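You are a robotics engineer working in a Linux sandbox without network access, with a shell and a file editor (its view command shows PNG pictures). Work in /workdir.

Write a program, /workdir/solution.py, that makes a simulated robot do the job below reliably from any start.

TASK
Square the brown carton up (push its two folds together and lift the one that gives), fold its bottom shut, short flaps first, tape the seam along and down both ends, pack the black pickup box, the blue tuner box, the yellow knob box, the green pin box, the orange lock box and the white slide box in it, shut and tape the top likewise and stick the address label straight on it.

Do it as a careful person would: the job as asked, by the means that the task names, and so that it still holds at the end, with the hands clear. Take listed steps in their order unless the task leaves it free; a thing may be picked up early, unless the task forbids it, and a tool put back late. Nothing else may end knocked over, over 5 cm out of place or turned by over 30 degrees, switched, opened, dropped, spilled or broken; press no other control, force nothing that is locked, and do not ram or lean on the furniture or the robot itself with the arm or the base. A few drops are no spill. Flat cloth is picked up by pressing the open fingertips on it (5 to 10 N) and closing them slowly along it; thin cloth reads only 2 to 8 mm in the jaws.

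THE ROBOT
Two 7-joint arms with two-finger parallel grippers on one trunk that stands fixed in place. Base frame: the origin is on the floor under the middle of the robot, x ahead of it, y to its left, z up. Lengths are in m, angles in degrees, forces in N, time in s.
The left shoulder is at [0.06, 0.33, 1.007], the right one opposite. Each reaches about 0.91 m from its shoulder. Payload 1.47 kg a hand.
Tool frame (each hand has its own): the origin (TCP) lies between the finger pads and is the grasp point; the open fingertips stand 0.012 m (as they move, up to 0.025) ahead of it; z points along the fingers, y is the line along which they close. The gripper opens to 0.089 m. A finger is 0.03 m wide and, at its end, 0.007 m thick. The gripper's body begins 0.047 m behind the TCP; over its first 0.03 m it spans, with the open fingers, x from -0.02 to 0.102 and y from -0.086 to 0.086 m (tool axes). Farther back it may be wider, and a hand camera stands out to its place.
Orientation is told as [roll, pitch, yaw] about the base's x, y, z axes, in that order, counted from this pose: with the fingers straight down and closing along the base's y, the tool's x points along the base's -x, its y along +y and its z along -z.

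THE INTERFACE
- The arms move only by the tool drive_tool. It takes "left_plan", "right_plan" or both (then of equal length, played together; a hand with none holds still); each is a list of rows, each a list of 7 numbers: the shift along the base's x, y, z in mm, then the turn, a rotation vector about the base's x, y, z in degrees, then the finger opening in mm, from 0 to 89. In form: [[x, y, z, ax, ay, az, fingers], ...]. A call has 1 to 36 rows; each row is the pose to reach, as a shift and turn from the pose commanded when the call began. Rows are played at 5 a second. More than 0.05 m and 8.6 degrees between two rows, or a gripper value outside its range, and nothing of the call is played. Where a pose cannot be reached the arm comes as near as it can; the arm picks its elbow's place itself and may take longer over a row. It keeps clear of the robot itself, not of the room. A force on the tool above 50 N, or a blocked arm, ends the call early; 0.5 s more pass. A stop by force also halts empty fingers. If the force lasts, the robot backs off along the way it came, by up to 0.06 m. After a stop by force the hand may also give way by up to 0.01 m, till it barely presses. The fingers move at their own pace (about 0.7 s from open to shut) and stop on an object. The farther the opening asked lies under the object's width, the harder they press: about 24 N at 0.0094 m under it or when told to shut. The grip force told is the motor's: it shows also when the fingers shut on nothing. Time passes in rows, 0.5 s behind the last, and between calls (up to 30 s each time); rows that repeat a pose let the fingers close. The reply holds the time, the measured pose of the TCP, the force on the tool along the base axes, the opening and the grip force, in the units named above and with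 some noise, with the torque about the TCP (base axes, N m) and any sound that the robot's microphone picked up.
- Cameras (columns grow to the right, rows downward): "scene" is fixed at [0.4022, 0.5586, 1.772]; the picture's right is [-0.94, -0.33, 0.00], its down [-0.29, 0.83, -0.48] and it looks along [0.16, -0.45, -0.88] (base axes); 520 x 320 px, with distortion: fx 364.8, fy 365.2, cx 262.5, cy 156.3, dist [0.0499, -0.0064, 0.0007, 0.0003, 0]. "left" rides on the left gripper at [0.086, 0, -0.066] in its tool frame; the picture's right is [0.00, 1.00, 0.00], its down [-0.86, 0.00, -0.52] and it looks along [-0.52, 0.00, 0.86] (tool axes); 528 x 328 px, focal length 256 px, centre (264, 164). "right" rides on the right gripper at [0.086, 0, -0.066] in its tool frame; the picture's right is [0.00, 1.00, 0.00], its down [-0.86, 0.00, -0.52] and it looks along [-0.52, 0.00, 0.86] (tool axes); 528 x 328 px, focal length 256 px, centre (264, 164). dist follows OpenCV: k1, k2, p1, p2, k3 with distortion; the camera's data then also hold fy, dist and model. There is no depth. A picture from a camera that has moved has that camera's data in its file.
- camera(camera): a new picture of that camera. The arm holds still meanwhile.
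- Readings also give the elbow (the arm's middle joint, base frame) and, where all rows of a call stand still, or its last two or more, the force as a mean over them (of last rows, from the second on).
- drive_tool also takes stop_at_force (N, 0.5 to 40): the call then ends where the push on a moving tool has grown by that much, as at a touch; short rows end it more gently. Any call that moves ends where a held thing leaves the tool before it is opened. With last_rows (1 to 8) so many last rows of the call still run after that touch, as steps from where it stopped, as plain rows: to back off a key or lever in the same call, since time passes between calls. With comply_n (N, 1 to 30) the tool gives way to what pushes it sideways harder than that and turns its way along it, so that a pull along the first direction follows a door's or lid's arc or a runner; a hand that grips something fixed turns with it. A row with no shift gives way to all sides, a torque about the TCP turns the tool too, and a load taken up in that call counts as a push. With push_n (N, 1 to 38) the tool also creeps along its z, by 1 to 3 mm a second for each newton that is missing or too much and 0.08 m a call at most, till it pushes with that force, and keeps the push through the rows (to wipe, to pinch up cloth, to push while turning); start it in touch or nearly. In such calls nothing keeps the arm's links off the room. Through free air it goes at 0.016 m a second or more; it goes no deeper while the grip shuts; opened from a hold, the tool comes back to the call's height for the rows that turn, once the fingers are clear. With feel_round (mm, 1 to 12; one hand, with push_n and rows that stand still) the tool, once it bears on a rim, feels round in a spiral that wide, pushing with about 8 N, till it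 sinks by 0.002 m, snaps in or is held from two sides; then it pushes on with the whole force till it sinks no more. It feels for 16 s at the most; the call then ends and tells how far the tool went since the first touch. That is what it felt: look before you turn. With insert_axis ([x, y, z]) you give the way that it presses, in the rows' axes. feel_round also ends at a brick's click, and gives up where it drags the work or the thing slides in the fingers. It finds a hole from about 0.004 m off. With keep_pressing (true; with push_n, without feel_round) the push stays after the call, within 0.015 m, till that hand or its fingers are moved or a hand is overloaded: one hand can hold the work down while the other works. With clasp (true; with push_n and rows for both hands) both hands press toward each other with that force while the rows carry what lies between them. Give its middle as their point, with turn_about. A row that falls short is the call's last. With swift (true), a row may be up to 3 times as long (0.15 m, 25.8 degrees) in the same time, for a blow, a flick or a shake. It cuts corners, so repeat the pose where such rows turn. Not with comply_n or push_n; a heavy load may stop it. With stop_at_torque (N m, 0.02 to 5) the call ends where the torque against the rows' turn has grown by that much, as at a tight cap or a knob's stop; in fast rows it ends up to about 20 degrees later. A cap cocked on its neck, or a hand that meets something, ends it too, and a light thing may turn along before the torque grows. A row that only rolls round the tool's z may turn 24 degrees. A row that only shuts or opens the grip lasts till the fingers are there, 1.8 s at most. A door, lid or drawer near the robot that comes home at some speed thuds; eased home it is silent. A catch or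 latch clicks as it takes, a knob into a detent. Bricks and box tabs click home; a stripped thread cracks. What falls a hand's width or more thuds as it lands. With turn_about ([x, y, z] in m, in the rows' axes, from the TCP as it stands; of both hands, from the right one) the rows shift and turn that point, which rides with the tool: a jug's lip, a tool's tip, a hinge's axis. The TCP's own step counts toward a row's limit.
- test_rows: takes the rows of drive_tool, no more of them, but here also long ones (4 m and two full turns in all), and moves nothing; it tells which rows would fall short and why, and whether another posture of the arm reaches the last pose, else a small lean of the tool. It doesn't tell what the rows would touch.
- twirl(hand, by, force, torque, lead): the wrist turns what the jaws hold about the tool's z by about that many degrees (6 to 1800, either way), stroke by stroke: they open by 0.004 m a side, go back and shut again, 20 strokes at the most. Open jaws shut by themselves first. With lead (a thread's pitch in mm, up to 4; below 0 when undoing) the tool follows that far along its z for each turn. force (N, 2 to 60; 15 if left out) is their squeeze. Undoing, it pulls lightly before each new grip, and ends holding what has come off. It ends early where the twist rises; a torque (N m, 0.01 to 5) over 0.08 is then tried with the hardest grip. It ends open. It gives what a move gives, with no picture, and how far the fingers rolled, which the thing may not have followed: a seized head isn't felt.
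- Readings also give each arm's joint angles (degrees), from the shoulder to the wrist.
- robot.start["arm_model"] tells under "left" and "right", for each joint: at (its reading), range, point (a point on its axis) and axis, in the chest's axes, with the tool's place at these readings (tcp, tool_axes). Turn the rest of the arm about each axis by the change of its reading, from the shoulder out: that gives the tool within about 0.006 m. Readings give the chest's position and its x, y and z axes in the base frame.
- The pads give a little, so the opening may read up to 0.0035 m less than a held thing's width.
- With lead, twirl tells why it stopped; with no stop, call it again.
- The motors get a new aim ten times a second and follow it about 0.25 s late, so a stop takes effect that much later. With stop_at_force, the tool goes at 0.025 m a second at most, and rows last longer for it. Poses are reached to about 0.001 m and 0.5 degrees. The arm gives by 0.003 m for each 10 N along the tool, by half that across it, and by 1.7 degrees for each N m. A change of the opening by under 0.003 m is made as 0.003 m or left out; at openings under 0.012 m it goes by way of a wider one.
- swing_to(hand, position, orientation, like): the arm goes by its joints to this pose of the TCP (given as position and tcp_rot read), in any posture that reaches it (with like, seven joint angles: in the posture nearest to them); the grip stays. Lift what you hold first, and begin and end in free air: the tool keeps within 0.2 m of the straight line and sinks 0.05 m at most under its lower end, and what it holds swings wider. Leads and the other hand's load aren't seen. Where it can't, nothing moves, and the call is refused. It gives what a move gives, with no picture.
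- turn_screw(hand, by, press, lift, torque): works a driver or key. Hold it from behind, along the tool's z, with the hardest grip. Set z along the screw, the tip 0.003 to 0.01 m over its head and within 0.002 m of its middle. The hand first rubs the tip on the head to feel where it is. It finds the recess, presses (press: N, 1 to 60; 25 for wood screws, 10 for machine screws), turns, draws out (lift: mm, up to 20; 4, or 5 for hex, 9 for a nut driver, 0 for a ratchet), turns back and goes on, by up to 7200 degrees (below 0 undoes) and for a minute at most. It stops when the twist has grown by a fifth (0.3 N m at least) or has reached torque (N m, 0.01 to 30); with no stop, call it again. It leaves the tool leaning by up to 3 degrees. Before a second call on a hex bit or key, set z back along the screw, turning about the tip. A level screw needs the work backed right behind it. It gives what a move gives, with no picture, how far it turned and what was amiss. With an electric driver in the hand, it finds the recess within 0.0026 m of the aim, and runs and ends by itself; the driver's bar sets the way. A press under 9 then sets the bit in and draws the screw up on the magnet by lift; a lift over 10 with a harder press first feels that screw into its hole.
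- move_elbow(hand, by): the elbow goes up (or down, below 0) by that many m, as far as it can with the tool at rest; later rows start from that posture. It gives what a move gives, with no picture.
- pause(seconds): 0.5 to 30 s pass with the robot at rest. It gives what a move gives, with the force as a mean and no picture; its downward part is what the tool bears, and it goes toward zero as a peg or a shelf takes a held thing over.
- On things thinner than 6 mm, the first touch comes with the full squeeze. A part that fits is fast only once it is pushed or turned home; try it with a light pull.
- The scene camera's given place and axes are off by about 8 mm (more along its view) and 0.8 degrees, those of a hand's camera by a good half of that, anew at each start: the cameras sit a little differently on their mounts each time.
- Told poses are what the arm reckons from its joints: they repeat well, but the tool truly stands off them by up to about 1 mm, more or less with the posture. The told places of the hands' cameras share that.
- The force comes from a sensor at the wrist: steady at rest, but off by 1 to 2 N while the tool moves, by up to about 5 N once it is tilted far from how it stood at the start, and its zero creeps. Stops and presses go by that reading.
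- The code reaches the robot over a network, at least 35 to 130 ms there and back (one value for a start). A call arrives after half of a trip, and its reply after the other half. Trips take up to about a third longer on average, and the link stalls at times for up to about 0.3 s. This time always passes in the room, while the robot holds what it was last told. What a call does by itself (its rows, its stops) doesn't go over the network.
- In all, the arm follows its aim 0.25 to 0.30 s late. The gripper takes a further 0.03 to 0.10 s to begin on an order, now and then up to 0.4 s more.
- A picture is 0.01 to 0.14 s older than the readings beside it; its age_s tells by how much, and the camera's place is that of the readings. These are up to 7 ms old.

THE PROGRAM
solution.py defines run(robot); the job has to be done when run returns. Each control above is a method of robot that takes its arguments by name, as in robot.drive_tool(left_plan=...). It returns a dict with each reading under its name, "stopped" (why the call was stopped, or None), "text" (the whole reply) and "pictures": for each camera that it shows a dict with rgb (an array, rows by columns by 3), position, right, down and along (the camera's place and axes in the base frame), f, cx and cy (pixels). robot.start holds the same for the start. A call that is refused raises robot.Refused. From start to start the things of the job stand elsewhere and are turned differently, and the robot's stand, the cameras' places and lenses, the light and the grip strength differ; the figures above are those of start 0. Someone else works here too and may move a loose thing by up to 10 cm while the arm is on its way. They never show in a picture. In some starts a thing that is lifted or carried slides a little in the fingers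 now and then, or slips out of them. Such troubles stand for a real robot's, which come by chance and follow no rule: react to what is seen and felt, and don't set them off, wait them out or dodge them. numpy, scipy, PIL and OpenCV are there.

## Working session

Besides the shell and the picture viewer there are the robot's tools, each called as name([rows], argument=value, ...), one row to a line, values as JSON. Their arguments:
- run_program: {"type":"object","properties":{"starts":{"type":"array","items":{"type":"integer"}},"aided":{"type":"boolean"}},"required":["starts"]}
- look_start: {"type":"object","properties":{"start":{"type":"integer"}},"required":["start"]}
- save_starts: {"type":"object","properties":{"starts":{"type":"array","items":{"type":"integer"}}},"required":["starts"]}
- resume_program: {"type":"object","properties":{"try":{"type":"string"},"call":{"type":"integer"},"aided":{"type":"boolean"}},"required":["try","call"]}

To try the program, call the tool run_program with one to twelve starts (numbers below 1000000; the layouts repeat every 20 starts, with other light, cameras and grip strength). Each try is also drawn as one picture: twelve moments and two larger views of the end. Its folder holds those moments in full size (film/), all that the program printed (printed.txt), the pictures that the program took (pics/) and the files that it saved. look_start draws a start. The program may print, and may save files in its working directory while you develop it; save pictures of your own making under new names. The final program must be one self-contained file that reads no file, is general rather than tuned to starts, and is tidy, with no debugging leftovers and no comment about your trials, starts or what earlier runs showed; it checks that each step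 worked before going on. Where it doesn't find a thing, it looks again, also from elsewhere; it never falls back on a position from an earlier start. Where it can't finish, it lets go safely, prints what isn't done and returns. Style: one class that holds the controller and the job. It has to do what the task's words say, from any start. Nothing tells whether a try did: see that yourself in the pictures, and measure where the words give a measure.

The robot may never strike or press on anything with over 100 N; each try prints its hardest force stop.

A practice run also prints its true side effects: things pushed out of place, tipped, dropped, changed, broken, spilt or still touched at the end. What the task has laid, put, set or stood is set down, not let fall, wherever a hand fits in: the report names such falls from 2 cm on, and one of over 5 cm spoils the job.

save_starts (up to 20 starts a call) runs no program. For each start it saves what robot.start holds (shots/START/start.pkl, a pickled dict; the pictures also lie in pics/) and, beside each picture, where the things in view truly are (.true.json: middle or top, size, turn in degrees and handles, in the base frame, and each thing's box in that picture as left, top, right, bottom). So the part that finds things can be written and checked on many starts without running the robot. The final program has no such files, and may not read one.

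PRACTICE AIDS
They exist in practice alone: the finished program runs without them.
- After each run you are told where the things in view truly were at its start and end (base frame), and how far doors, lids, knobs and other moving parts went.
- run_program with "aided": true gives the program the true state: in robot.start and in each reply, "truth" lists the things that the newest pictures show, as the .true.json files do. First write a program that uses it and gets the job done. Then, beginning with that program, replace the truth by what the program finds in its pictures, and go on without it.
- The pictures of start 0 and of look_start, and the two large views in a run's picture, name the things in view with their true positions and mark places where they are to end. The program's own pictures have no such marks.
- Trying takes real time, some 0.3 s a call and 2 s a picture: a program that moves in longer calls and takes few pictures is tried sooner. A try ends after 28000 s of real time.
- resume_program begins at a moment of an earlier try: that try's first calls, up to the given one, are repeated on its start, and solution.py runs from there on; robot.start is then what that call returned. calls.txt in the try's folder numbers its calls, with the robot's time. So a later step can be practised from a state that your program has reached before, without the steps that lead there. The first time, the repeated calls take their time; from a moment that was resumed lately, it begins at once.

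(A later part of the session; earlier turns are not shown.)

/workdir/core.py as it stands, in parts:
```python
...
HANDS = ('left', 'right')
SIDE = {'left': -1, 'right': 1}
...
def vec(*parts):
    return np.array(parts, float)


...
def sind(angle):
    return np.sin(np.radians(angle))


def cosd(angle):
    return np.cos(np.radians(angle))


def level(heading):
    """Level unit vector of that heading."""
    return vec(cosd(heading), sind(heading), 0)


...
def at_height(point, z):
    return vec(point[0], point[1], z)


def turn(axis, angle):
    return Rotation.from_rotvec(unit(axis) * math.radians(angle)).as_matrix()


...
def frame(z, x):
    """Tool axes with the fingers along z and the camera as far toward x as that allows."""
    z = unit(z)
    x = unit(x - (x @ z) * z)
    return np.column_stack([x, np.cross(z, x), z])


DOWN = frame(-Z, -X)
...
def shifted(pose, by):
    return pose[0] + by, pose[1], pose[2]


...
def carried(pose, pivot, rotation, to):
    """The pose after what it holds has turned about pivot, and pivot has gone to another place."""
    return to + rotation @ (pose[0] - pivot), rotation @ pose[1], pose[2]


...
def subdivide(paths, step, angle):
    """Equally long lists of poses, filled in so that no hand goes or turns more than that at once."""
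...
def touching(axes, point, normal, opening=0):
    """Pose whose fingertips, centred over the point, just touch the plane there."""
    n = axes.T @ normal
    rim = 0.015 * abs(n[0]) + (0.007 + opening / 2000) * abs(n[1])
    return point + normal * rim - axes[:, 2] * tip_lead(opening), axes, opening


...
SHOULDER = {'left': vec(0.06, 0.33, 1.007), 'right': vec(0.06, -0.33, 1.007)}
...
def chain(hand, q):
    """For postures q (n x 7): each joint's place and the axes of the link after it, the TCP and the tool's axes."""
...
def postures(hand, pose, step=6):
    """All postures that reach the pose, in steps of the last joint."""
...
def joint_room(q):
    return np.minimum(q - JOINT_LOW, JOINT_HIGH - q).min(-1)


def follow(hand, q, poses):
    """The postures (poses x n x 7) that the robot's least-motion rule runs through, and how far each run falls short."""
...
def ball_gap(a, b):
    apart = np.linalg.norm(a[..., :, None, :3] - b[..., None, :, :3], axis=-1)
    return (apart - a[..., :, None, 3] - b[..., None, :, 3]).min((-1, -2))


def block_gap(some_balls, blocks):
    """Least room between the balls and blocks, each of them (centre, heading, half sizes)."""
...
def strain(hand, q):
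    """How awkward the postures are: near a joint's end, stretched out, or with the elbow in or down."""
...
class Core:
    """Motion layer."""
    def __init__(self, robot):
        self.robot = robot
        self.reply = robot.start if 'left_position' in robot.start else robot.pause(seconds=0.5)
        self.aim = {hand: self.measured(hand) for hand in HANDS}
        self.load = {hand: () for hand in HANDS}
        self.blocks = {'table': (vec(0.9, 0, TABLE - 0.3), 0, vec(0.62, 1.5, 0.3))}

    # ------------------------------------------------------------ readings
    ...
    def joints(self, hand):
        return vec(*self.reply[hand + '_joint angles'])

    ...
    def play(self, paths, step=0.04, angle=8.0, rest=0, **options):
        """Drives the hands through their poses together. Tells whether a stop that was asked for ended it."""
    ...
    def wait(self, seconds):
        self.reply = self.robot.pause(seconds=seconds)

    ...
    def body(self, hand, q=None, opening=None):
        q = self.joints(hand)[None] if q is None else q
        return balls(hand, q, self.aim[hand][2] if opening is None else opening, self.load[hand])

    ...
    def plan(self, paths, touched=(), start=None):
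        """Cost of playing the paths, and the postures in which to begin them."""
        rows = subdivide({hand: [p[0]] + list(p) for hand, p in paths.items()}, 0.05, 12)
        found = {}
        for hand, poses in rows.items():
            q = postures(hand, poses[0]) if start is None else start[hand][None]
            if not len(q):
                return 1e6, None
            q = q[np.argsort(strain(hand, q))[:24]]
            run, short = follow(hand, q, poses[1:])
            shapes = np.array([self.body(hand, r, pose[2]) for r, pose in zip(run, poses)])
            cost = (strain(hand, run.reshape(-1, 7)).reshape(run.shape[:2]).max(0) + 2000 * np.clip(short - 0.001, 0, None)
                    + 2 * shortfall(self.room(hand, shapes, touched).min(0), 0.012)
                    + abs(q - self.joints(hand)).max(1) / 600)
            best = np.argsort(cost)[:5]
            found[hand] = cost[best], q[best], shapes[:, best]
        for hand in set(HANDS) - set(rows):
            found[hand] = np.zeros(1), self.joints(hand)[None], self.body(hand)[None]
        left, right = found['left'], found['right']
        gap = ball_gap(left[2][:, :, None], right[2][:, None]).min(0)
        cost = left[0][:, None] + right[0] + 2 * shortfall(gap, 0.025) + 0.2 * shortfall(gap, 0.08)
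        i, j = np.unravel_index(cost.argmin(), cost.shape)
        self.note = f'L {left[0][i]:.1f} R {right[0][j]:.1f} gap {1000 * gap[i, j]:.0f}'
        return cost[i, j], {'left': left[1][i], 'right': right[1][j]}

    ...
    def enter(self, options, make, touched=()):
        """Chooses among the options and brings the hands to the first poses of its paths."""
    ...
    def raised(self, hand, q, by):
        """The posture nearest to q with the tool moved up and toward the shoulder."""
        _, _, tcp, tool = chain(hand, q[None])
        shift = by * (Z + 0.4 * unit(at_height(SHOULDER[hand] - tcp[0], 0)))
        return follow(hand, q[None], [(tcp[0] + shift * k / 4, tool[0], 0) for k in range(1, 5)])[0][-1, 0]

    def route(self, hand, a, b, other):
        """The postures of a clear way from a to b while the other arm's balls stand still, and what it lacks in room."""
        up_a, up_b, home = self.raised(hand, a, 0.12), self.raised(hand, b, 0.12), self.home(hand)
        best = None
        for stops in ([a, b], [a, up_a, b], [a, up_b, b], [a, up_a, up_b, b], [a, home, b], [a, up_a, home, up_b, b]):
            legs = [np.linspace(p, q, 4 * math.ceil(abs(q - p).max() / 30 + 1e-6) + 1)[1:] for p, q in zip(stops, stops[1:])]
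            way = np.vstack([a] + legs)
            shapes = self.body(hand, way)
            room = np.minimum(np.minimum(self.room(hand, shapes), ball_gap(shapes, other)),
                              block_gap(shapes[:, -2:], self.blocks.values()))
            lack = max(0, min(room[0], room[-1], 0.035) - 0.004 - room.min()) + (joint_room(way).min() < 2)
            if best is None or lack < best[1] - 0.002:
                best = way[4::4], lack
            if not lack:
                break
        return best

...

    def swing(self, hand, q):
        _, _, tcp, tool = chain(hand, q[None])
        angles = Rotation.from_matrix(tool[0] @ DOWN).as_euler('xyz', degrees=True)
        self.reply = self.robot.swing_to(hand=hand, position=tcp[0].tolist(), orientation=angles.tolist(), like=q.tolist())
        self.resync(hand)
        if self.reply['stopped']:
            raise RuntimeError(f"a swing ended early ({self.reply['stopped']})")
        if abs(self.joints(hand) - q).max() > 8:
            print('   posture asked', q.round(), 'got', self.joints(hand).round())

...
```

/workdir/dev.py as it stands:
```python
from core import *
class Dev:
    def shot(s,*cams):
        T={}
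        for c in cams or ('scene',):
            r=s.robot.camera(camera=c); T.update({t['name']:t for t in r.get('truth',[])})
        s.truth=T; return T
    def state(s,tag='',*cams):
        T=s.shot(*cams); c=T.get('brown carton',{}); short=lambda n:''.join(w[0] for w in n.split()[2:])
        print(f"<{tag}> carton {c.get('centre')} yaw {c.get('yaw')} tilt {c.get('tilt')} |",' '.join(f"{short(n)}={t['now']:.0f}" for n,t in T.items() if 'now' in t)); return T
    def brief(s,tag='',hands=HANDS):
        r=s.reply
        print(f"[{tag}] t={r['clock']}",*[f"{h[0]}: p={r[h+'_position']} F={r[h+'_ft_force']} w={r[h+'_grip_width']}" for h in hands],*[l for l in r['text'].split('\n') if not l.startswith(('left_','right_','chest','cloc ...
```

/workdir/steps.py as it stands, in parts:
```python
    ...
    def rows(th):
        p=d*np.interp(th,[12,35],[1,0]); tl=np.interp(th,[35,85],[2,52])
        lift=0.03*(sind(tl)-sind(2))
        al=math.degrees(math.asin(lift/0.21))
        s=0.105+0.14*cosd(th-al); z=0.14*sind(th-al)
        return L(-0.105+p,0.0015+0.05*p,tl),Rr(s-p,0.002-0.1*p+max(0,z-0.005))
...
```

```bash
cd /workdir && python3 - <<'E'
s=open('core.py').read()
a=s.index("    def route(self"); b=s.index("    def swing(self")
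s=s[:a]+'''    def route(self, hand, a, b, other, detour):
        """The postures of a way from a to b past the other arm's balls, and how much room it lacks."""
        up_a, up_b, home = self.raised(hand, a, 0.12), self.raised(hand, b, 0.12), self.home(hand)
        ways = [] if detour else [[a, b], [a, up_a, b], [a, up_b, b], [a, up_a, up_b, b], [a, up_a, home, up_b, b]]
        for _ in range(60):
            via = (up_a + up_b) / 2 + self.random.normal(0, 25, 7)
            ways.append([a, up_a, via, up_b, b] if len(ways) % 2 else [a, (a + up_a) / 2, via, b])
        best = None
        for stops in ways:
            legs = [np.linspace(p, q, 4 * math.ceil(abs(q - p).max() / 36 + 1e-6) + 1)[1:] for p, q in zip(stops, stops[1:])]
            way = np.vstack([a] + legs)
            shapes = self.body(hand, way)
            things = np.minimum(self.room(hand, shapes), block_gap(shapes[:, -2:], self.blocks.values()))
            lack = float(joint_room(way[1:]).min() < 3)
            from_ends = np.linalg.norm(shapes[:, -1, :3] - shapes[[0, -1], None, -1, :3], axis=-1)
            for room, wanted in ((things, 0.03), (ball_gap(shapes, other), 0.05)):
                needed = np.minimum((room[[0, -1], None] - 0.003 + 0.15 * from_ends).min(0), wanted)
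                lack += max(0, (needed - room).max())
            if best is None or lack < best[1] - 0.002:
                best = way[4::4], lack
            if lack < 0.002:
                break
        return best

    def ways_to(self, goals, detour):
        """The arms' ways to the postures, one arm after the other."""
        hands, best = list(goals), None
        moves = [[(hand, goals[hand]) for hand in order] for order in (hands, hands[::-1])[:len(hands)]]
        for steps in moves + [[(order[-1][0], self.home(order[-1][0]))] + order for order in moves]:
            now, ways = {hand: self.joints(hand) for hand in HANDS}, []
            for hand, goal in steps:
                other = HANDS[hand == 'left']
                if abs(goal - now[hand]).max() > 1:
                    ways.append((hand, *self.route(hand, now[hand], goal, self.body(other, now[other][None]), detour)))
                now[hand] = goal
            lack = sum(way[2] for way in ways)
            if best is None or lack < best[0] - 0.002:
                best = lack, ways
            if lack < 0.004:
                break
        if best[0] > 0.004:
            print(f'   travel lacks {1000 * best[0]:.0f} mm')
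        return [(hand, q) for hand, way, _ in best[1] for q in way]

    def travel(self, goals):
        """Takes the arms through free air to the postures."""
        for attempt in range(5):
            try:
                for hand, q in self.ways_to(goals, attempt > 0):
                    self.swing(hand, q)
                return
            except self.robot.Refused:
                print('   refused', hand, q.round())
        raise RuntimeError('the arms found no way to the work')

'''+s[b:]
s=s.replace("        self.load = {hand: () for hand in HANDS}\n","        self.load = {hand: () for hand in HANDS}\n        self.random = np.random.default_rng(0)\n")
s=s.replace("+ abs(q - self.joints(hand)).max(1) / 600)","+ abs(q - self.joints(hand)).max(1) / 600 + abs(q - self.home(hand))[:, :3].max(1) / 200)")
open('core.py','w').write(s)
E
cat > fake.py <<'E'
"""Kinematic stand-in for the robot (offline dry runs)."""
from core import *
class Refused(Exception): pass
class Fake:
    Refused=Refused
    def __init__(s,q=None):
        s.q={'left':vec(50.6,-26.7,-15.4,104.8,-7,101,-144.7),'right':vec(49.6,-17.3,-11.8,113.2,-3.5,83.7,-141.2)}
        if q: s.q={h:vec(*q[h]) for h in q}
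        s.g={h:88.7 for h in HANDS}; s.calls=0; s.start=s.out(); s.log=[]
    def out(s):
        r={'stopped':None,'text':'','clock':0}; s.calls+=1
        for h in HANDS:
            _,_,p,R=chain(h,s.q[h][None])
            r.update({h+'_position':p[0].tolist(),h+'_tcp_rot':Rotation.from_matrix(R[0]@DOWN).as_euler('xyz',degrees=True).tolist(),h+'_grip_width':s.g[h]/1000,h+'_ft_force':[0,0,0],h+'_torque':[0,0,0],h+'_grip_force':0,h+'_joint angles':s.q[h].tolist()})
        return r
    def pause(s,seconds): return s.out()
    def swing_to(s,hand,position,orientation,like): s.q[hand]=vec(*like); return s.out()
    def drive_tool(s,**k):
        for h in HANDS:
            if h+'_plan' not in k: continue
            _,_,p,R=chain(h,s.q[h][None]); rows=np.array(k[h+'_plan'])
            run,short=follow(h,s.q[h][None],[(p[0]+r[:3]/1000,Rotation.from_rotvec(np.radians(r[3:6])).as_matrix()@R[0],r[6]) for r in rows])
            if short[0]>0.002 or joint_room(run[:,0]).min()<2: print(f'   !! {h} short {1000*short[0]:.0f} mm, joint room {joint_room(run[:,0]).min():.0f}')
            s.q[h]=run[-1,0]; s.g[h]=rows[-1,6]
        return s.out()
E
cat > /tmp/t1.py <<'E'
import sys,time; sys.path.insert(0,'/workdir')
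from fake import *
import solution
r=Fake({'left': [141.5, 43.6, -141.6, 104.5, 39.3, 101.9, 130.0], 'right': [31.3, -80.4, -66.3, 146.4, -68.6, 48.8, 5.0]}); r.g['left']=0; r.g['right']=44; r.start=r.out()
r.camera=lambda camera:{}
t=time.time(); solution.run(r); print(time.time()-t,r.calls)
E
python3 /tmp/t1.py | cut -c1-200
```

```text
{'left': [141.5, 43.6, -141.6, 104.5, 39.3, 101.9, 130.0], 'right': [31.3, -80.4, -66.3, 146.4, -68.6, 48.8, 5.0]} {'left': 0.0, 'right': 44.0}
   choose (55, 20, -53) cost 3.7 L 2.1 R 0.8 gap 46
[near] t=0 l: p=[0.35444489287135805, -0.20780078816616704, 0.9841925473354808] F=[0, 0, 0] w=0.05 r: p=[0.5197422061056396, -0.42715773379343547, 0.9841925474773368] F=[0, 0, 0] w=0.05 
[clasp] t=0 l: p=[0.3619675806601687, -0.21778373199759732, 0.9841925473293522] F=[0, 0, 0] w=0.05 r: p=[0.5122195183171019, -0.4171747899186208, 0.9841925474774234] F=[0, 0, 0] w=0.05 
<> carton None yaw None tilt None | 
[lift] t=0 l: p=[0.36196758065644835, -0.2177837315915574, 1.0141925472639453] F=[0, 0, 0] w=0.05 r: p=[0.512219518228447, -0.4171747898456105, 1.014192547457057] F=[0, 0, 0] w=0.05 
<> carton None yaw None tilt None | 
[turned] t=0 l: p=[0.38561143138481047, -0.1999668102786704, 1.0194127617639557] F=[0, 0, 0] w=0.05 r: p=[0.5358632063638672, -0.3993578504389855, 1.019412694522516] F=[0, 0, 0] w=0.05 
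<> carton None yaw None tilt None | 
[]
[down] t=0 l: p=[0.38561143133040676, -0.1999668102269237, 0.9404127617465622] F=[0, 0, 0] w=0.05 r: p=[0.5358632054225649, -0.39935785037409854, 0.9404126942711309] F=[0, 0, 0] w=0.05 
<> carton None yaw None tilt None | 
[]
1.088346004486084 21
```

resume_program(try="runs/042_start14", call=209, aided=true)

```text
start 14: the program ran to its end; ended at 367 s after 25 calls; force stops 0; side effects: none; picture: runs/045_start14/film.png
truly, at the start (base frame, m): brown carton middle [0.464, -0.237, 0.852], turned -79.0 degrees; black pickup box middle [0.36, -0.028, 0.866], turned -79.0 degrees; brown carton inside top [0.425, -0.244, 0.923], turned -79.0 degrees; blue tuner box middle [0.362, 0.112, 0.865], turned -70.0 degrees; yellow knob box middle [0.375, 0.217, 0.863], turned 93.0 degrees; green pin box middle [0.451, 0.009, 0.861], turned 152.0 degrees; orange lock box middle [0.543, 0.042, 0.863], turned -96.0 degrees; white slide box middle [0.478, 0.148, 0.865], turned 162.0 degrees; address label middle [0.62, -0.111, 0.932], turned -90.0 degrees; brown carton left bottom flap middle [0.381, -0.217, 0.858], turned to 0.0 degrees (shut 90.0, open 0.0); brown carton front bottom flap middle [0.384, -0.252, 0.852], turned to 0.0 degrees (shut 90.0, open 0.0); brown carton left wall middle [0.457, -0.203, 0.858], turned to 2.0 degrees (shut 90.0, open 0.0); brown carton back bottom flap middle [0.41, -0.39, 0.861], turned to 0.0 degrees (shut 90.0, open 0.0); brown carton left top flap middle [0.533, -0.188, 0.858], turned to 0.0 degrees (shut 90.0, open 0.0); brown carton back wall middle [0.49, -0.375, 0.861], turned to 178.0 degrees (shut 90.0, open 0.0); brown carton right bottom flap middle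 [0.42, -0.423, 0.854], turned to -0.0 degrees (shut 90.0, open 0.0)
truly, at the end (base frame, m): brown carton middle [0.445, -0.308, 0.995], turned -53.0 degrees; black pickup box middle [0.36, -0.028, 0.866], turned -79.0 degrees; blue tuner box middle [0.362, 0.112, 0.865], turned -70.0 degrees; yellow knob box middle [0.375, 0.217, 0.863], turned 93.0 degrees; orange lock box middle [0.543, 0.042, 0.863], turned -96.0 degrees; brown carton right wall middle [0.511, -0.396, 0.923], turned to 87.3 degrees (shut 90.0, open 0.0); brown carton left wall middle [0.382, -0.226, 0.923], turned to 87.3 degrees (shut 90.0, open 0.0); brown carton right top flap middle [0.45, -0.443, 0.924], turned to -0.0 degrees (shut 90.0, open 0.0); brown carton left top flap middle [0.32, -0.273, 0.923], turned to -0.0 degrees (shut 90.0, open 0.0); red tape gun middle [0.508, -0.581, 0.879], turned -4.0 degrees; brown carton back bottom flap middle [0.485, -0.286, 0.887], turned to 90.0 degrees (shut 90.0, open 0.0); brown carton back wall middle [0.448, -0.313, 0.852], turned to 92.7 degrees (shut 90.0, open 0.0); brown carton front top flap middle [0.38, -0.357, 0.995], turned to 1.1 degrees (shut 90.0, open 0.0); brown carton back top flap middle [0.384, -0.363, 0.852], turned to 0.5 degrees (shut 90.0, open 0.0); cored solder wire middle [0.877, -0.349, 0.851], turned -87.0 degrees; soldering iron middle [0.935, -0.378, 0.889], turned -90.0 degrees
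truly, parts that move: brown carton left bottom flap turns from 90 (shut) to 0 (open) degrees: 0 at the start, 0 to 91.5 on the way, 90.3 at the end; brown carton front bottom flap turns from 90 (shut) to 0 (open) degrees: 0 at the start, 0 to 90.2 on the way, 90.2 at the end; brown carton left wall turns from 90 (shut) to 0 (open) degrees: 2 at the start, 2 to 87.3 on the way, 87.3 at the end; brown carton back bottom flap turns from 90 (shut) to 0 (open) degrees: 0 at the start, 0 to 90 on the way, 90 at the end; brown carton left top flap turns from 90 (shut) to 0 (open) degrees: 0 at the start, 0 to 0 on the way, -0 at the end; brown carton back wall turns from 90 (shut) to 0 (open) degrees: 178 at the start, 92.7 to 178 on the way, 92.7 at the end; brown carton right bottom flap turns from 90 (shut) to 0 (open) degrees: -0 at the start, -0 to 89.9 on the way, 89.9 at the end; brown carton right wall turns from 90 (shut) to 0 (open) degrees: 87.3 at the start, 87.3 to 87.3 on the way, 87.3 at the end
{'left': [141.5, 43.6, -141.6, 104.5, 39.3, 101.9, 130.0], 'right': [31.3, -80.4, -66.3, 146.4, -68.6, 48.8, 5.0]} {'left': 0.0, 'right': 44.699999999999996}
   choose (55, 20, -53) cost 3.7 L 2.1 R 0.8 gap 46
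[near] t=355.5 l: p=[0.3549, -0.2078, 0.9841] F=[-0.4, -1.2, 1.2] w=0.0496 r: p=[0.5188, -0.4273, 0.9834] F=[-0.2, 0.6, -0.7] w=0.0496
[clasp] t=357.1 l: p=[0.3592, -0.2166, 0.9845] F=[-7.0, 7.2, 2.5] w=0.05 r: p=[0.5144, -0.4238, 0.9856] F=[6.0, -6.9, -0.3] w=0.05
<> carton [0.393, -0.351, 0.968] yaw -53.0 tilt 90 | lw=87 rw=87 lbf=92 rbf=90 ltf=0 fbf=90 bbf=90
[lift] t=358.5 l: p=[0.3603, -0.2167, 1.0121] F=[-6.8, 7.7, -0.1] w=0.0496 r: p=[0.5145, -0.4243, 1.0153] F=[6.6, -8.3, -0.6] w=0.05
<> carton [0.393, -0.351, 0.997] yaw -53.0 tilt 90 | lw=87 rw=87 lbf=92 rbf=90 ltf=0 fbf=90 bbf=90
[turned] t=362.9 l: p=[0.3806, -0.1989, 1.0184] F=[-9.0, 11.4, 0.0] w=0.0504 r: p=[0.5377, -0.4054, 1.0188] F=[8.6, -11.6, -0.8] w=0.05
<> carton [0.443, -0.311, 1.072] yaw -52.0 tilt 179 | lw=87 rw=87 lbf=90 rbf=90 rtf=-0 ltf=-0 fbf=90
[('brown carton left wall', [0.38, -0.228, 1.001]), ('brown carton right wall', [0.511, -0.397, 1.0])]
[down] t=365.6 l: p=[0.3804, -0.1988, 0.9405] F=[-8.7, 11.2, 2.0] w=0.0504 r: p=[0.5377, -0.4052, 0.9419] F=[9.3, -10.2, 2.6] w=0.0504
<> carton [0.445, -0.308, 0.995] yaw -53.0 tilt 180 | rw=87 lw=87 rbf=90 rtf=-0 ltf=-0 bbf=90 bw=93 ftf=1 btf=0
[('', [0.445, -0.308, 0.995]), ('right wall', [0.511, -0.396, 0.923]), ('left wall', [0.382, -0.226, 0.923]), ('right bottom flap', [0.523, -0.342, 0.922]), ('right top flap', [0.45, -0.443, 0.924]), ('left top flap', [0.32, -0.273, 0.923]), ('back bottom flap', [0.485, -0.286, 0.887]), ('back wall', [0.448, -0.313, 0.852]), ('front top flap', [0.38, -0.357, 0.995]), ('back top flap', [0.384, -0.363, 0.852])]
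```

```bash
cd /workdir; cat steps.py; for r in 023 029 030; do echo "#### $r"; cat runs/${r}_start14/solution.py; done; wc -l runs/045_start14/calls.txt; tail -3 runs/045_start14/calls.txt
```

```text
from base import *
TOP=0.85
def square(b,c,u):
    a=np.cross(Z,u)
    RL=lambda t: frame(sind(t)*u-cosd(t)*Z,u); RR=frame(-Z,-u)
    L=lambda s,z,t: (c+s*u+z*Z-RL(t)@vec(-0.015,0,tip(0))-u*0.03*cosd(t),RL(t),0)
    Rr=lambda s,z: (c+s*u+z*Z-RR@vec(0.015,0,tip(0)),RR,0)
    b.both(L(-0.115,0.06,2),Rr(0.25,0.06))
    b.both(L(-0.115,0.01,2),Rr(0.255,0.004),step=0.02)
    b.both(L(-0.106,0.0015,2),Rr(0.244,0.002),step=0.003)
    d=0
    for k in range(5):
        f=np.dot(b.force('right'),u)
        if f>32: break
        d+=(34-f)*0.00055
        b.both(L(-0.105+d,0.0015+0.05*d,2),Rr(0.245-d,0.002-0.1*d),step=0.004)
    def rows(th):
        p=d*np.interp(th,[12,35],[1,0]); tl=np.interp(th,[35,85],[2,52])
        lift=0.03*(sind(tl)-sind(2))
        al=math.degrees(math.asin(lift/0.21))
        s=0.105+0.14*cosd(th-al); z=0.14*sind(th-al)
        return L(-0.105+p,0.0015+0.05*p,tl),Rr(s-p,0.002-0.1*p+max(0,z-0.005))
    r=[rows(t) for t in [4,6,8,10,12,15,18,21,25,30,35,*np.arange(40,106,5),*np.arange(100,39,-5)]]
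    b.play({'left':[x[0] for x in r],'right':[x[1] for x in r]})
    b.both((b.p['left']-u*0.02,),(b.p['right']+u*0.02,))
    b.both((b.p['left']+Z*0.12-a*0.03,),(b.p['right']+Z*0.15,))
def az(d): return turn(Z,d)@X
from kin import posture,swivel,ARM
def settle(b,h,p,R,g=None,sw=25):
    q,c=posture(h,p,R,sw)
    if c>=100: print('   !! no posture',h,p)
    b.swing(h,p,R,like=q)
    got=np.array(b.last[h+'_joint angles'])
    if abs(got-q).max()>6: print('   posture asked',np.round(q),'got',np.round(got))
    if g is not None and abs(g-b.g[h])>1: b.go(h,g=g,hold=2)
def touch(R,point,n,g=0):
    """TCP at which the shut fingertips rest on the plane through point with normal n"""
    m=R.T@n
    return point+n*(0.015*abs(m[0])+(0.007+g/2000)*abs(m[1]))-R[:,2]*tip(g)
GR=frame(vec(sind(46),0,-cosd(46)),X); GP=vec(-0.053,-0.0178,-0.002); ROLLER=vec(0.140,-0.049,0)
def gun(p,d,lean):
    """roller centre at p, travel d, handle leaning ahead by lean"""
    gx=-(cosd(lean)*Z+sind(lean)*d); gz=np.cross(Z,d); G=np.column_stack([gx,np.cross(gz,gx),gz])
    return p+G@(GP-ROLLER),G@GR,0
def sounds(r): return [l for l in r['text'].split('\n') if not l.startswith(('left_', 'right_', 'chest', 'clock')) and 'allow a turn' not in l]
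#### 023
import sys; sys.path.insert(0,'/workdir')
from steps import *
def run(robot):
    b=Base(robot)
    b.go('right',(0.3,-0.75,1.15))
    c=vec(0.463,-0.239,0.852); u=az(-79); a=np.cross(Z,u); th=42.5
    e=cosd(th)*u+sind(th)*Z
    f=c+0.14*e-a*0.08
    psi=30; sl=0.045; sr=0.05
    z=cosd(psi)*a+sind(psi)*u; R=frame(z,u)
    p=f-u*sl-a*0.02
    b.via('left',[(p-z*0.08+Z*0.08,None,50),(p-z*0.08+Z*0.03,R,50),(p-z*0.06,R,50)])
    b.go('left',p,step=0.02); b.go('left',g=0,hold=2)
    mid=c+0.07*e; P0=b.now('left')
    C=vec(0.47,-0.29,TOP+0.1135); u2=az(-55); a2=np.cross(Z,u2)
    yaw=-55+79
    b.go('left',p+Z*0.07)
    rows=[about(P0,mid,turn(Z,yaw*t)@turn(u,-90*t if np.dot(turn(u,90)@a,Z)>0 else 90*t),Z*0.07+(C+Z*0.02-mid-Z*0.07)*t) for t in np.linspace(0,1,16)[1:]]
    b.play({'left':rows}); T=b.state('up')
    th=46
    E=lambda t: cosd(t)*u2+sind(t)*a2
    mid=b.p['left']+sl*u2-0.07*E(th)
    RR=frame(-cosd(20)*Z-sind(20)*u2,u2); RL=b.R['left']
    front=lambda t: mid-0.07*E(t)+sr*u2
    back=lambda t: mid+0.07*E(t)-sl*u2
    b.via('right',[(front(th)-RR[:,2]*0.08+u2*0.05,turn(Z,-150)@DOWN,40),(front(th)-RR[:,2]*0.06,RR),(front(th),)]); b.go('right',g=0,hold=2); b.show('pinch2')
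    for t0,t1 in ((th,90),(90,120),(120,135),(135,148),(148,90)):
        ts=np.linspace(t0,t1,int(abs(t1-t0)/5)+2)[1:]
        b.play({'right':[(front(t),RR,0) for t in ts],'left':[(back(t),RL,0) for t in ts]}); b.brief('shear %d'%t1); b.state('')
    b.go('right',g=40,hold=2); b.go('right',b.p['right']-RR[:,2]*0.08); b.state('free')
#### 029
import sys; sys.path.insert(0,'/workdir')
from steps import *
def run(robot):
    b=Base(robot)
    pl,pr=vec(0.409,-0.206,1.008),vec(0.529,-0.383,1.008)
    C=(pl+pr)/2; u=unit((pr-pl)*[1,1,0]); H=np.linalg.norm(pr-pl)/2
    def fin(sg,phi,up=0):
        i=u*sg; R=frame(sind(20)*i-cosd(20)*Z,u)
        w=sind(phi)*i+cosd(phi)*Z; n=-cosd(phi)*i+sind(phi)*Z
        r=np.interp(phi,[0,90],[0.045,0.036])
        return C-i*H+w*r+n*(0.002+0.015*abs(sind(phi-70)))-R[:,2]*tip(0)+Z*up,R,0
    def arc(t0,t1,hold=0):
        ts=list(np.linspace(t0,t1,int(abs(t1-t0)/10)+2)[1:])+[t1]*hold
        b.play({'left':[fin(1,t) for t in ts],'right':[fin(-1,t) for t in ts]}); b.brief('flap %d'%t1); b.state('',('left',))
    b.last=robot.pause(seconds=10); b.brief('10')
    b.last=robot.pause(seconds=20); b.brief('30')
    arc(135,60); arc(60,150,2); arc(150,165,2); arc(165,60)
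#### 030
import sys; sys.path.insert(0,'/workdir')
from steps import *
def run(robot):
    b=Base(robot)
    C=vec(0.4685,-0.293,1.012); u=az(-56); a=np.cross(Z,u); H=0.0717; s=-0.03
    RL=frame(sind(30)*u-cosd(30)*Z,a); RR=frame(sind(35)*a-cosd(35)*Z,u)
    def fin(sg,phi,up=0,r=None):
        i=-a*sg; R=RL if sg>0 else RR
        w=sind(phi)*i+cosd(phi)*Z; n=-cosd(phi)*i+sind(phi)*Z
        r=r or (np.interp(phi,[0,90],[0.052,0.05]) if sg>0 else np.interp(phi,[0,90],[0.052,0.035]))
        return touch(R,C+u*s-i*H+w*r+n*0.002,n)+Z*up,R,0
    b.both((b.p['left']+Z*0.08,),(b.p['right']+Z*0.08,))
    b.both(fin(1,-18,0.06),fin(-1,-18,0.06)); b.both(fin(1,-15),fin(-1,-15))
    def arc(t0,t1,hold=0):
        ts=list(np.linspace(t0,t1,int(abs(t1-t0)/6)+2)[1:])+[t1]*hold
        b.play({'left':[fin(1,t) for t in ts],'right':[fin(-1,t) for t in ts]}); b.brief('flap %d'%t1); b.state('',('left','scene'))
    arc(-15,45); arc(45,80); arc(80,92); arc(92,96)
    b.via('left',[(b.p['left']+Z*0.005,),(b.p['left']+Z*0.005-a*0.0217,),(b.p['left']-a*0.0217,)],step=0.005); b.brief('slid'); b.state('',('left','scene'))
    b.go('right',b.p['right']+Z*0.05-a*0.05); b.brief('alone'); b.state('',('left','scene','right'))
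234 runs/045_start14/calls.txt
232 367.2 s camera
233 367.3 s camera
234 367.4 s camera
```

```bash
cd /workdir && for r in 027 034 036 037 040 042; do echo "#### $r"; tail -n +3 runs/${r}_start14/solution.py; done
```

```text
#### 027
def run(robot):
    b=Base(robot)
    pl,pr=vec(0.404,-0.203,1.008),vec(0.527,-0.379,1.008)
    C=(pl+pr)/2; u=unit((pr-pl)*[1,1,0]); H=np.linalg.norm(pr-pl)/2
    def fin(sg,phi,up=0):
        i=u*sg; R=frame(sind(20)*i-cosd(20)*Z,u)
        w=sind(phi)*i+cosd(phi)*Z; n=-cosd(phi)*i+sind(phi)*Z
        r=np.interp(phi,[0,90],[0.045,0.036])
        return C-i*H+w*r+n*(0.002+0.015*abs(sind(phi-70)))-R[:,2]*tip(0)+Z*up,R,0
    b.both((b.p['left']+vec(-0.06,0.15,0.04),),(b.p['right']+vec(0,-0.2,0.0),)); settle(b,'right',vec(0.42,-0.56,1.14),fin(-1,0)[1]); b.both(fin(1,-18,0.04),fin(-1,-18,0.04)); b.state(''); b.both(fin(1,-12),fin(-1,-12)); b.brief('start')
    def arc(t0,t1,hold=0):
        ts=list(np.linspace(t0,t1,int(abs(t1-t0)/10)+2)[1:])+[t1]*hold
        b.play({'left':[fin(1,t) for t in ts],'right':[fin(-1,t) for t in ts]}); b.brief('flap %d'%t1); b.state('',('left',))
    arc(-12,10); arc(10,30); arc(30,60); arc(60,92,3); arc(92,10); arc(10,120,3); arc(120,30); arc(30,135,3); arc(135,50)
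#### 034
def run(robot):
    b=Base(robot); b.g['right']=0; b.g['left']=0
    p=b.p['right'].copy(); p[2]=0.96
    b.go('right',p,step=0.02); p=p.copy(); p[2]=0.88
    b.go('right',p,step=0.006,stop_at_force=8); b.show('down',['right'])
    b.go('right',g=45,hold=3); b.go('right',b.p['right']+Z*0.06); b.shot('right'); G=b.truth['red tape gun']; print(G)
    gx=az(G['yaw']); c=vec(*G['centre']); be=42
    p=c+turn(Z,G['yaw'])@vec(-0.052,-0.019,0.001); R=frame(sind(be)*gx-cosd(be)*Z,gx)
    b.go('right',p+Z*0.05,R); b.go('right',p,step=0.02); b.go('right',g=0,hold=3)
    b.go('right',p+Z*0.2,step=0.015,hold=1); b.shot('right'); print(b.truth.get('red tape gun')); b.show('',['right'])
    C=vec(0.449,-0.304,1.012); u=az(-55); a=np.cross(Z,u)
    RL=frame(sind(30)*u-cosd(30)*Z,-u)
    print(to_rpy(RL),to_rpy(b.R['left']))
    RL=frame(sind(30)*u-cosd(30)*Z,u); print(to_rpy(RL))
    P=lambda z,g:(touch(RL,C-u*0.06+Z*z,Z,g),RL,g)
    b.go('left',*P(0.09,60)); b.go('left',*P(0.05,60)); b.state('',('left','scene'))
    b.play({'left':[P(z,g) for z,g in zip(np.linspace(0.045,0.0,10),np.linspace(60,40,10))]}); b.brief('held');b.state('',('left','scene'))
#### 036
def run(robot):
    b=Base(robot); b.g['right']=0; b.g['left']=40
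    C=vec(0.448,-0.304,1.0135); u=az(-55); a=np.cross(Z,u)
    d=-u; E=C+u*0.109
    def rep(t):
        r=b.last; print(t,'R',np.round([b.force('right')@u,b.force('right')@a,b.force('right')[2]],1),'T',round(np.array(r['right_torque'])@a,2),'w',r['right_grip_width'],r['right_grip_force'],'L',r['left_ft_force'],[l for l in r['text'].split('\n') if not l.startswith(('left_', 'right_', 'chest', 'clock')) and 'allow a turn' not in l])
    for s in (0.010,0.006,0.003,0.0):
        b.go('right',*gun(E+u*s-Z*0.05,d,0),step=0.004,hold=2); rep(s)
    for z in (-0.035,-0.02,-0.005):
        b.go('right',*gun(E+Z*z,d,0),step=0.004,hold=2); rep(z)
    b.state('',('scene',))
    for t in (30,60,90):
        b.go('right',*gun(E+(u*cosd(t)+Z*sind(t))*np.interp(t,[0,90],[0.001,0.008]),d,0),step=0.004,hold=2); rep(t)
    b.state('',('scene',))
    for s in (0.02,0.04,0.06):
        b.go('right',*gun(E+d*s+Z*0.008,d,0),step=0.005,hold=2); rep(s)
    b.state('',('left','scene'))
#### 037
def run(robot):
    b=Base(robot); b.g['right']=0; b.g['left']=40
    C=vec(0.447,-0.303,1.0135); u=az(-55); a=np.cross(Z,u)
    d=-u; E=C+u*0.109; F=C-u*0.109
    def rep(t):
        r=b.last; print(t,'R',np.round([b.force('right')@u,b.force('right')@a,b.force('right')[2]],1),'T',round(np.array(r['right_torque'])@a,2),'w',r['right_grip_width'],'L',r['left_ft_force'],sounds(r))
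    b.go('right',*gun(E+d*0.06+Z*0.008,d,0)); 
    b.go('left',b.p['left']+Z*0.04,step=0.01); rep('free'); b.state('',('left',))
    RL=frame(sind(30)*u-cosd(30)*Z-a*0.3,a)
    P=lambda z:(touch(RL,C+a*0.062+u*0.0+Z*z,Z),RL,0)
    b.go('left',b.p['left']+a*0.1-u*0.02); b.go('left',*P(0.04)); b.go('left',*P(-0.007),step=0.005); rep('pin'); b.state('',('left','scene'))
    for s in (0.11,0.16,0.21):
        b.go('right',*gun(E+d*s+Z*0.008,d,np.interp(s,[0.06,0.21],[0,55])),step=0.01,dstep=4,hold=1); rep(s)
    b.state('',('left','scene'))
#### 040
def run(robot):
    b=Base(robot); b.g['right']=0; b.g['left']=0
    C=vec(0.451,-0.307,1.0135); u=az(-54); a=np.cross(Z,u)
    d=-u; E=C+u*0.109; F=C-u*0.109
    def rep(t):
        r=b.last; print(t,'R',np.round([b.force('right')@u,b.force('right')@a,b.force('right')[2]],1),'L',r['left_ft_force'],sounds(r))
    b.go('left',b.p['left']-Z*0.006,step=0.003)
    for l,s in ((65,0.0075),(65,0.006),(85,0.008),(85,0.006)):
        b.go('right',*gun(F+d*0.02-Z*0.002,d,l),step=0.01,dstep=4)
        b.go('right',*gun(F+d*s-Z*0.002,d,l),step=0.004,hold=1); rep((l,s))
        b.go('right',*gun(F+d*s-Z*0.06,d,l),step=0.005,hold=1); rep('  down')
        b.go('right',*gun(F+d*0.02-Z*0.06,d,l),step=0.005)
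        if 'rip' in b.last['text']: print('rip off')
    b.go('right',*gun(F+d*0.06+Z*0.03+a*-0.15,d,0),step=0.02,dstep=5)
    b.go('left',b.p['left']+Z*0.06)
    b.go('left',*b.cam_pose(F-Z*0.02,0.25,-55,45)); b.state('',('left',))
#### 042
import aik
def sw(b,h,p,R,g=None,s=25):
    b.swing(h,p,R,like=aik.best(h,p,R,s)['q'])
    if g is not None: b.go(h,g=g,hold=2)
def run(robot):
    b=Base(robot); b.g['right']=0; b.g['left']=0
    G=turn(Z,-3); p=vec(0.508,-0.579,0.879)+G@GP; R=G@GR
    b.go('left',vec(0.35,0.1,1.2))
    b.go('right',vec(0.40,-0.55,1.25),step=0.03); b.go('right',p+Z*0.2,R,step=0.03,dstep=6); b.go('right',p+Z*0.02,step=0.02); b.go('right',p-Z*0.01,step=0.004,stop_at_force=5); b.brief('gun down',['right'])
    b.go('right',g=45,hold=3); b.go('right',b.p['right']-R[:,2]*0.06+Z*0.1)
    C=vec(0.451,-0.307,0.972); u=az(-53); a=np.cross(Z,u)
    def P(sg,om,gap,t=30,g=50):
        i=u*sg; w=-cosd(om)*Z+sind(om)*a; R=frame(cosd(t)*w+sind(t)*i,-i)
        return C-i*(0.109+gap)-R@vec(-0.015,0,tip(g)),R,g
    for h,sg in (('left',1),('right',-1)):
        q=P(sg,70,0.05); sw(b,h,q[0]+Z*0.08,q[1],50); print(h,b.last[h+'_joint angles'])
    b.both(P(1,70,0.05),P(-1,70,0.05)); b.both(P(1,70,0.005),P(-1,70,0.005),step=0.02); b.brief('near')
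    b.both(P(1,70,-0.006),P(-1,70,-0.006),step=0.003); b.brief('clasp'); b.state('')
    P0={h:b.now(h) for h in ('left','right')}
    ax=u if (turn(u,90)@Z)@a>0 else -u
    def rows(ts,f): return {h:[about(P0[h],C,*f(t)) for t in ts] for h in P0}
    b.play(rows([.25,.5,.75,1],lambda t:(np.eye(3),Z*0.04*t))); b.brief('lift'); b.state('')
    b.play(rows(np.linspace(0,1,16)[1:],lambda t:(turn(ax,90*t),Z*(0.04+0.0*t)))); b.brief('turned'); T=b.state('')
    for n in T:
        if 'wall' in n: print(n,T[n]['centre'])
    b.play(rows(np.linspace(0,1,10)[1:],lambda t:(turn(ax,90),Z*(0.04-0.089*t)))); b.brief('down'); T=b.state('')
    b.both((b.p['left']-u*0.03,),(b.p['right']+u*0.03,),step=0.01); T=b.state('',('left','right','scene'))
    for n in T:
        if 'carton' in n: print(n,T[n].get('centre'))
```

```bash
cd /workdir && cat > solution.py <<'E'
import sys; sys.path.insert(0,'/workdir')
from dev import *
class J(Core,Dev): pass
def run(robot):
    s=J(robot)
    hd=-53; u=level(hd); a=np.cross(Z,u); C=vec(0.4465,-0.311,0.923)-a*0.015; D=vec(0.46,-0.29,0.9125)
    s.blocks['carton']=(C-a*0.02,hd,vec(.11,.083,.074)); s.blocks['gun']=(vec(.508,-.58,.879),-3,vec(.155,.063,.03)); s.blocks['boxes']=(vec(.45,.1,.866),0,vec(.14,.17,.016)); s.blocks['feeder']=(vec(.66,-.111,.89),0,vec(.07,.05,.043))
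    def make(o,gap=-0.006):
        om,t=o; out={}
        for h,i in (('left',u),('right',-u)):
            w=-cosd(om)*Z+sind(om)*a; R=frame(cosd(t)*w+sind(t)*i,-i)
            P=touching(R,C-i*(0.109+gap),-i,50)
            out[h]=[shifted(P,-i*0.04),P]+[carried(P,C,turn(u,-90*k),at_height(C+(D-C)*k,0.965)) for k in np.linspace(0,1,7)]
            E=carried(P,C,turn(u,-90),D); out[h]+=[E,shifted(E,-i*0.03),shifted(E,-i*0.03+Z*0.1)]
        return out
    o=s.enter([(om,t) for t in (30,20) for om in (55,45,70,35)],make,('carton',)); P=make(o)
    s.play({h:[shifted(P[h][1],(P[h][0][0]-P[h][1][0])*0.25)] for h in P},step=0.02)
    s.play({h:P[h][1:2] for h in P},step=0.003); s.brief('clasp')
    s.play({h:P[h][2:-3] for h in P},step=0.02,angle=6); s.brief('turned')
    s.play({h:P[h][-3:-2] for h in P},step=0.008); s.brief('down')
    s.play({h:P[h][-2:] for h in P},step=0.015); T=s.state('','left','right','scene')
    print([(n[13:],T[n].get('centre')) for n in T if 'wall' in n])
    C=at_height(D,0.9438); H=0.0717
    s.blocks['carton']=(at_height(C,0.93),hd,vec(.11,.074,.083))
    def fin(o,h,phi,face,up=0):
        sl,tl,tr=o
        i=a*SIDE[h]; R=frame(sind(tl)*u-cosd(tl)*Z,a) if h=='left' else frame(sind(tr)*a-cosd(tr)*Z,u)
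        lean=0 if h=='left' else -tr
        along=lambda t: sind(t)*i+cosd(t)*Z
        t=phi if (phi-lean)*face>0 else lean
        n=face*(-cosd(t)*i+sind(t)*Z)
        return shifted(touching(R,C+u*sl-i*H+0.07*along(phi)-0.02*along(t)+n*0.002,n),Z*up)
    def make(o): return {h:[fin(o,h,10,-1,0.06)]+[fin(o,h,t,-1) for t in range(10,-101,-10)] for h in HANDS}
    o=s.enter([(0,30,35),(0,40,35),(-0.03,30,35),(0,30,20)],make,('carton',))
    def arc(t0,t1,face=-1):
        ts=list(np.linspace(t0,t1,int(abs(t1-t0)/6)+2))
        s.play({h:[fin(o,h,t,face) for t in ts] for h in HANDS},step=0.02); s.brief('flap %d'%t1); s.state('','left','scene')
    arc(10,-30); arc(-30,-60); arc(-60,-85); arc(-85,-95); s.wait(8); arc(-95,-20)
E
```

```text
(no output)
```

resume_program(try="runs/045_start14", call=234, aided=true)

```text
start 14: the program crashed; ended at 367 s after 0 calls; force stops 0; side effects: none; picture: runs/046_start14/film.png
truly, at the start (base frame, m): brown carton middle [0.464, -0.237, 0.852], turned -79.0 degrees; black pickup box middle [0.36, -0.028, 0.866], turned -79.0 degrees; brown carton inside top [0.425, -0.244, 0.923], turned -79.0 degrees; blue tuner box middle [0.362, 0.112, 0.865], turned -70.0 degrees; yellow knob box middle [0.375, 0.217, 0.863], turned 93.0 degrees; green pin box middle [0.451, 0.009, 0.861], turned 152.0 degrees; orange lock box middle [0.543, 0.042, 0.863], turned -96.0 degrees; white slide box middle [0.478, 0.148, 0.865], turned 162.0 degrees; address label middle [0.62, -0.111, 0.932], turned -90.0 degrees; brown carton left bottom flap middle [0.381, -0.217, 0.858], turned to 0.0 degrees (shut 90.0, open 0.0); brown carton front bottom flap middle [0.384, -0.252, 0.852], turned to 0.0 degrees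 (shut 90.0, open 0.0); brown carton left wall middle [0.457, -0.203, 0.858], turned to 2.0 degrees (shut 90.0, open 0.0); brown carton back bottom flap middle [0.41, -0.39, 0.861], turned to 0.0 degrees (shut 90.0, open 0.0); brown carton left top flap middle [0.533, -0.188, 0.858], turned to 0.0 degrees (shut 90.0, open 0.0); brown carton back wall middle [0.49, -0.375, 0.861], turned to 178.0 degrees (shut 90.0, open 0.0); brown carton right bottom flap middle [0.42, -0.423, 0.854], turned to -0.0 degrees (shut 90.0, open 0.0)
truly, at the end (base frame, m): brown carton middle [0.445, -0.308, 0.995], turned -53.0 degrees; black pickup box middle [0.36, -0.028, 0.866], turned -79.0 degrees; blue tuner box middle [0.362, 0.112, 0.865], turned -70.0 degrees; yellow knob box middle [0.375, 0.217, 0.863], turned 93.0 degrees; green pin box middle [0.451, 0.009, 0.861], turned 152.0 degrees; orange lock box middle [0.543, 0.042, 0.863], turned -96.0 degrees; white slide box middle [0.478, 0.148, 0.865], turned 162.0 degrees; address label middle [0.62, -0.111, 0.932], turned -90.0 degrees; brown carton right wall middle [0.511, -0.396, 0.923], turned to 87.3 degrees (shut 90.0, open 0.0); brown carton left wall middle [0.382, -0.226, 0.923], turned to 87.3 degrees (shut 90.0, open 0.0); brown carton left bottom flap middle [0.436, -0.229, 0.925], turned to 90.3 degrees (shut 90.0, open 0.0); brown carton right top flap middle [0.45, -0.443, 0.924], turned to -0.0 degrees (shut 90.0, open 0.0); brown carton left top flap middle [0.32, -0.273, 0.923], turned to -0.0 degrees (shut 90.0, open 0.0); red tape gun middle [0.508, -0.581, 0.879], turned -4.0 degrees; brown carton front bottom flap middle [0.481, -0.281, 0.96], turned to 90.2 degrees (shut 90.0, open 0.0); brown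 carton back bottom flap middle [0.485, -0.286, 0.887], turned to 90.0 degrees (shut 90.0, open 0.0)
truly, parts that move: brown carton left bottom flap turns from 90 (shut) to 0 (open) degrees: 0 at the start, 0 to 91.5 on the way, 90.3 at the end; brown carton front bottom flap turns from 90 (shut) to 0 (open) degrees: 0 at the start, 0 to 90.2 on the way, 90.2 at the end; brown carton left wall turns from 90 (shut) to 0 (open) degrees: 2 at the start, 2 to 87.3 on the way, 87.3 at the end; brown carton back bottom flap turns from 90 (shut) to 0 (open) degrees: 0 at the start, 0 to 90 on the way, 90 at the end; brown carton left top flap turns from 90 (shut) to 0 (open) degrees: 0 at the start, 0 to 0 on the way, -0 at the end; brown carton back wall turns from 90 (shut) to 0 (open) degrees: 178 at the start, 92.7 to 178 on the way, 92.7 at the end; brown carton right bottom flap turns from 90 (shut) to 0 (open) degrees: -0 at the start, -0 to 89.9 on the way, 89.9 at the end; brown carton right wall turns from 90 (shut) to 0 (open) degrees: 87.3 at the start, 87.3 to 87.3 on the way, 87.3 at the end
   choose (55, 20) cost 155.7 L 95.8 R 50.1 gap -0
Traceback (most recent call last):
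  File "solution.py", line 16, in run
    o=s.enter([(om,t) for t in (30,20) for om in (55,45,70,35)],make,('carton',)); P=make(o)
  File "/workdir/core.py", line 377, in enter
    raise RuntimeError('the arms cannot reach the work')
RuntimeError: the arms cannot reach the work
```

```bash
cd /workdir && python3 - <<'E'
s=open('dev.py').read()
s+='''    def explain(s,paths,start,touched=()):
        rows=subdivide({h:[p[0]]+list(p) for h,p in paths.items()},0.05,12); out=[]; sh={}
        for h,poses in rows.items():
            run,short=follow(h,start[h][None],poses[1:]); run=run[:,0]
            sh[h]=shapes=np.array([s.body(h,r[None],p[2])[0] for r,p in zip(run,poses)])
            gaps={n:block_gap(shapes[:,4:-2],[b]) for n,b in s.blocks.items() if n not in touched}
            column=np.array([(*(SHOULDER[o]-Z*d),0.065) for o in HANDS for d in (0,.1,.2)]); gaps['column']=ball_gap(shapes[:,10:],column)-0.02
            n=min(gaps,key=lambda n:gaps[n].min()); st=strain(h,run); k=st.argmax()
            out.append(f"{h[0]}: strain {st[k]:.1f}@{k}/{len(st)} q={run[k].round().astype(int).tolist()} short {1000*short[0]:.0f} {n} {1000*gaps[n].min():.0f}@{gaps[n].argmin()}")
        return ' | '.join(out)
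    def choose(s,options,make,touched=()):
        r=Core.choose(s,options,make,touched)
        if r[0]>getattr(s,'loud',6) and r[2]: print('      ',s.explain(make(r[1]),r[2],touched))
        return r
'''
open('dev.py','w').write(s)
E
sed -i 's/class J(Core,Dev)/class J(Dev,Core)/' solution.py; python3 /tmp/t1.py 2>&1| cut -c1-250 | head -3
```

```text
   choose (55, 20) cost 155.8 L 96.1 R 49.9 gap -0
       l: strain 53.3@17/20 q=[17, 16, 33, 115, 43, 40, -210] short 0 column -15@1 | r: strain 1.3@18/20 q=[-21, 57, 47, 40, -36, 133, 66] short 9 gun -12@0
Traceback (most recent call last):
```

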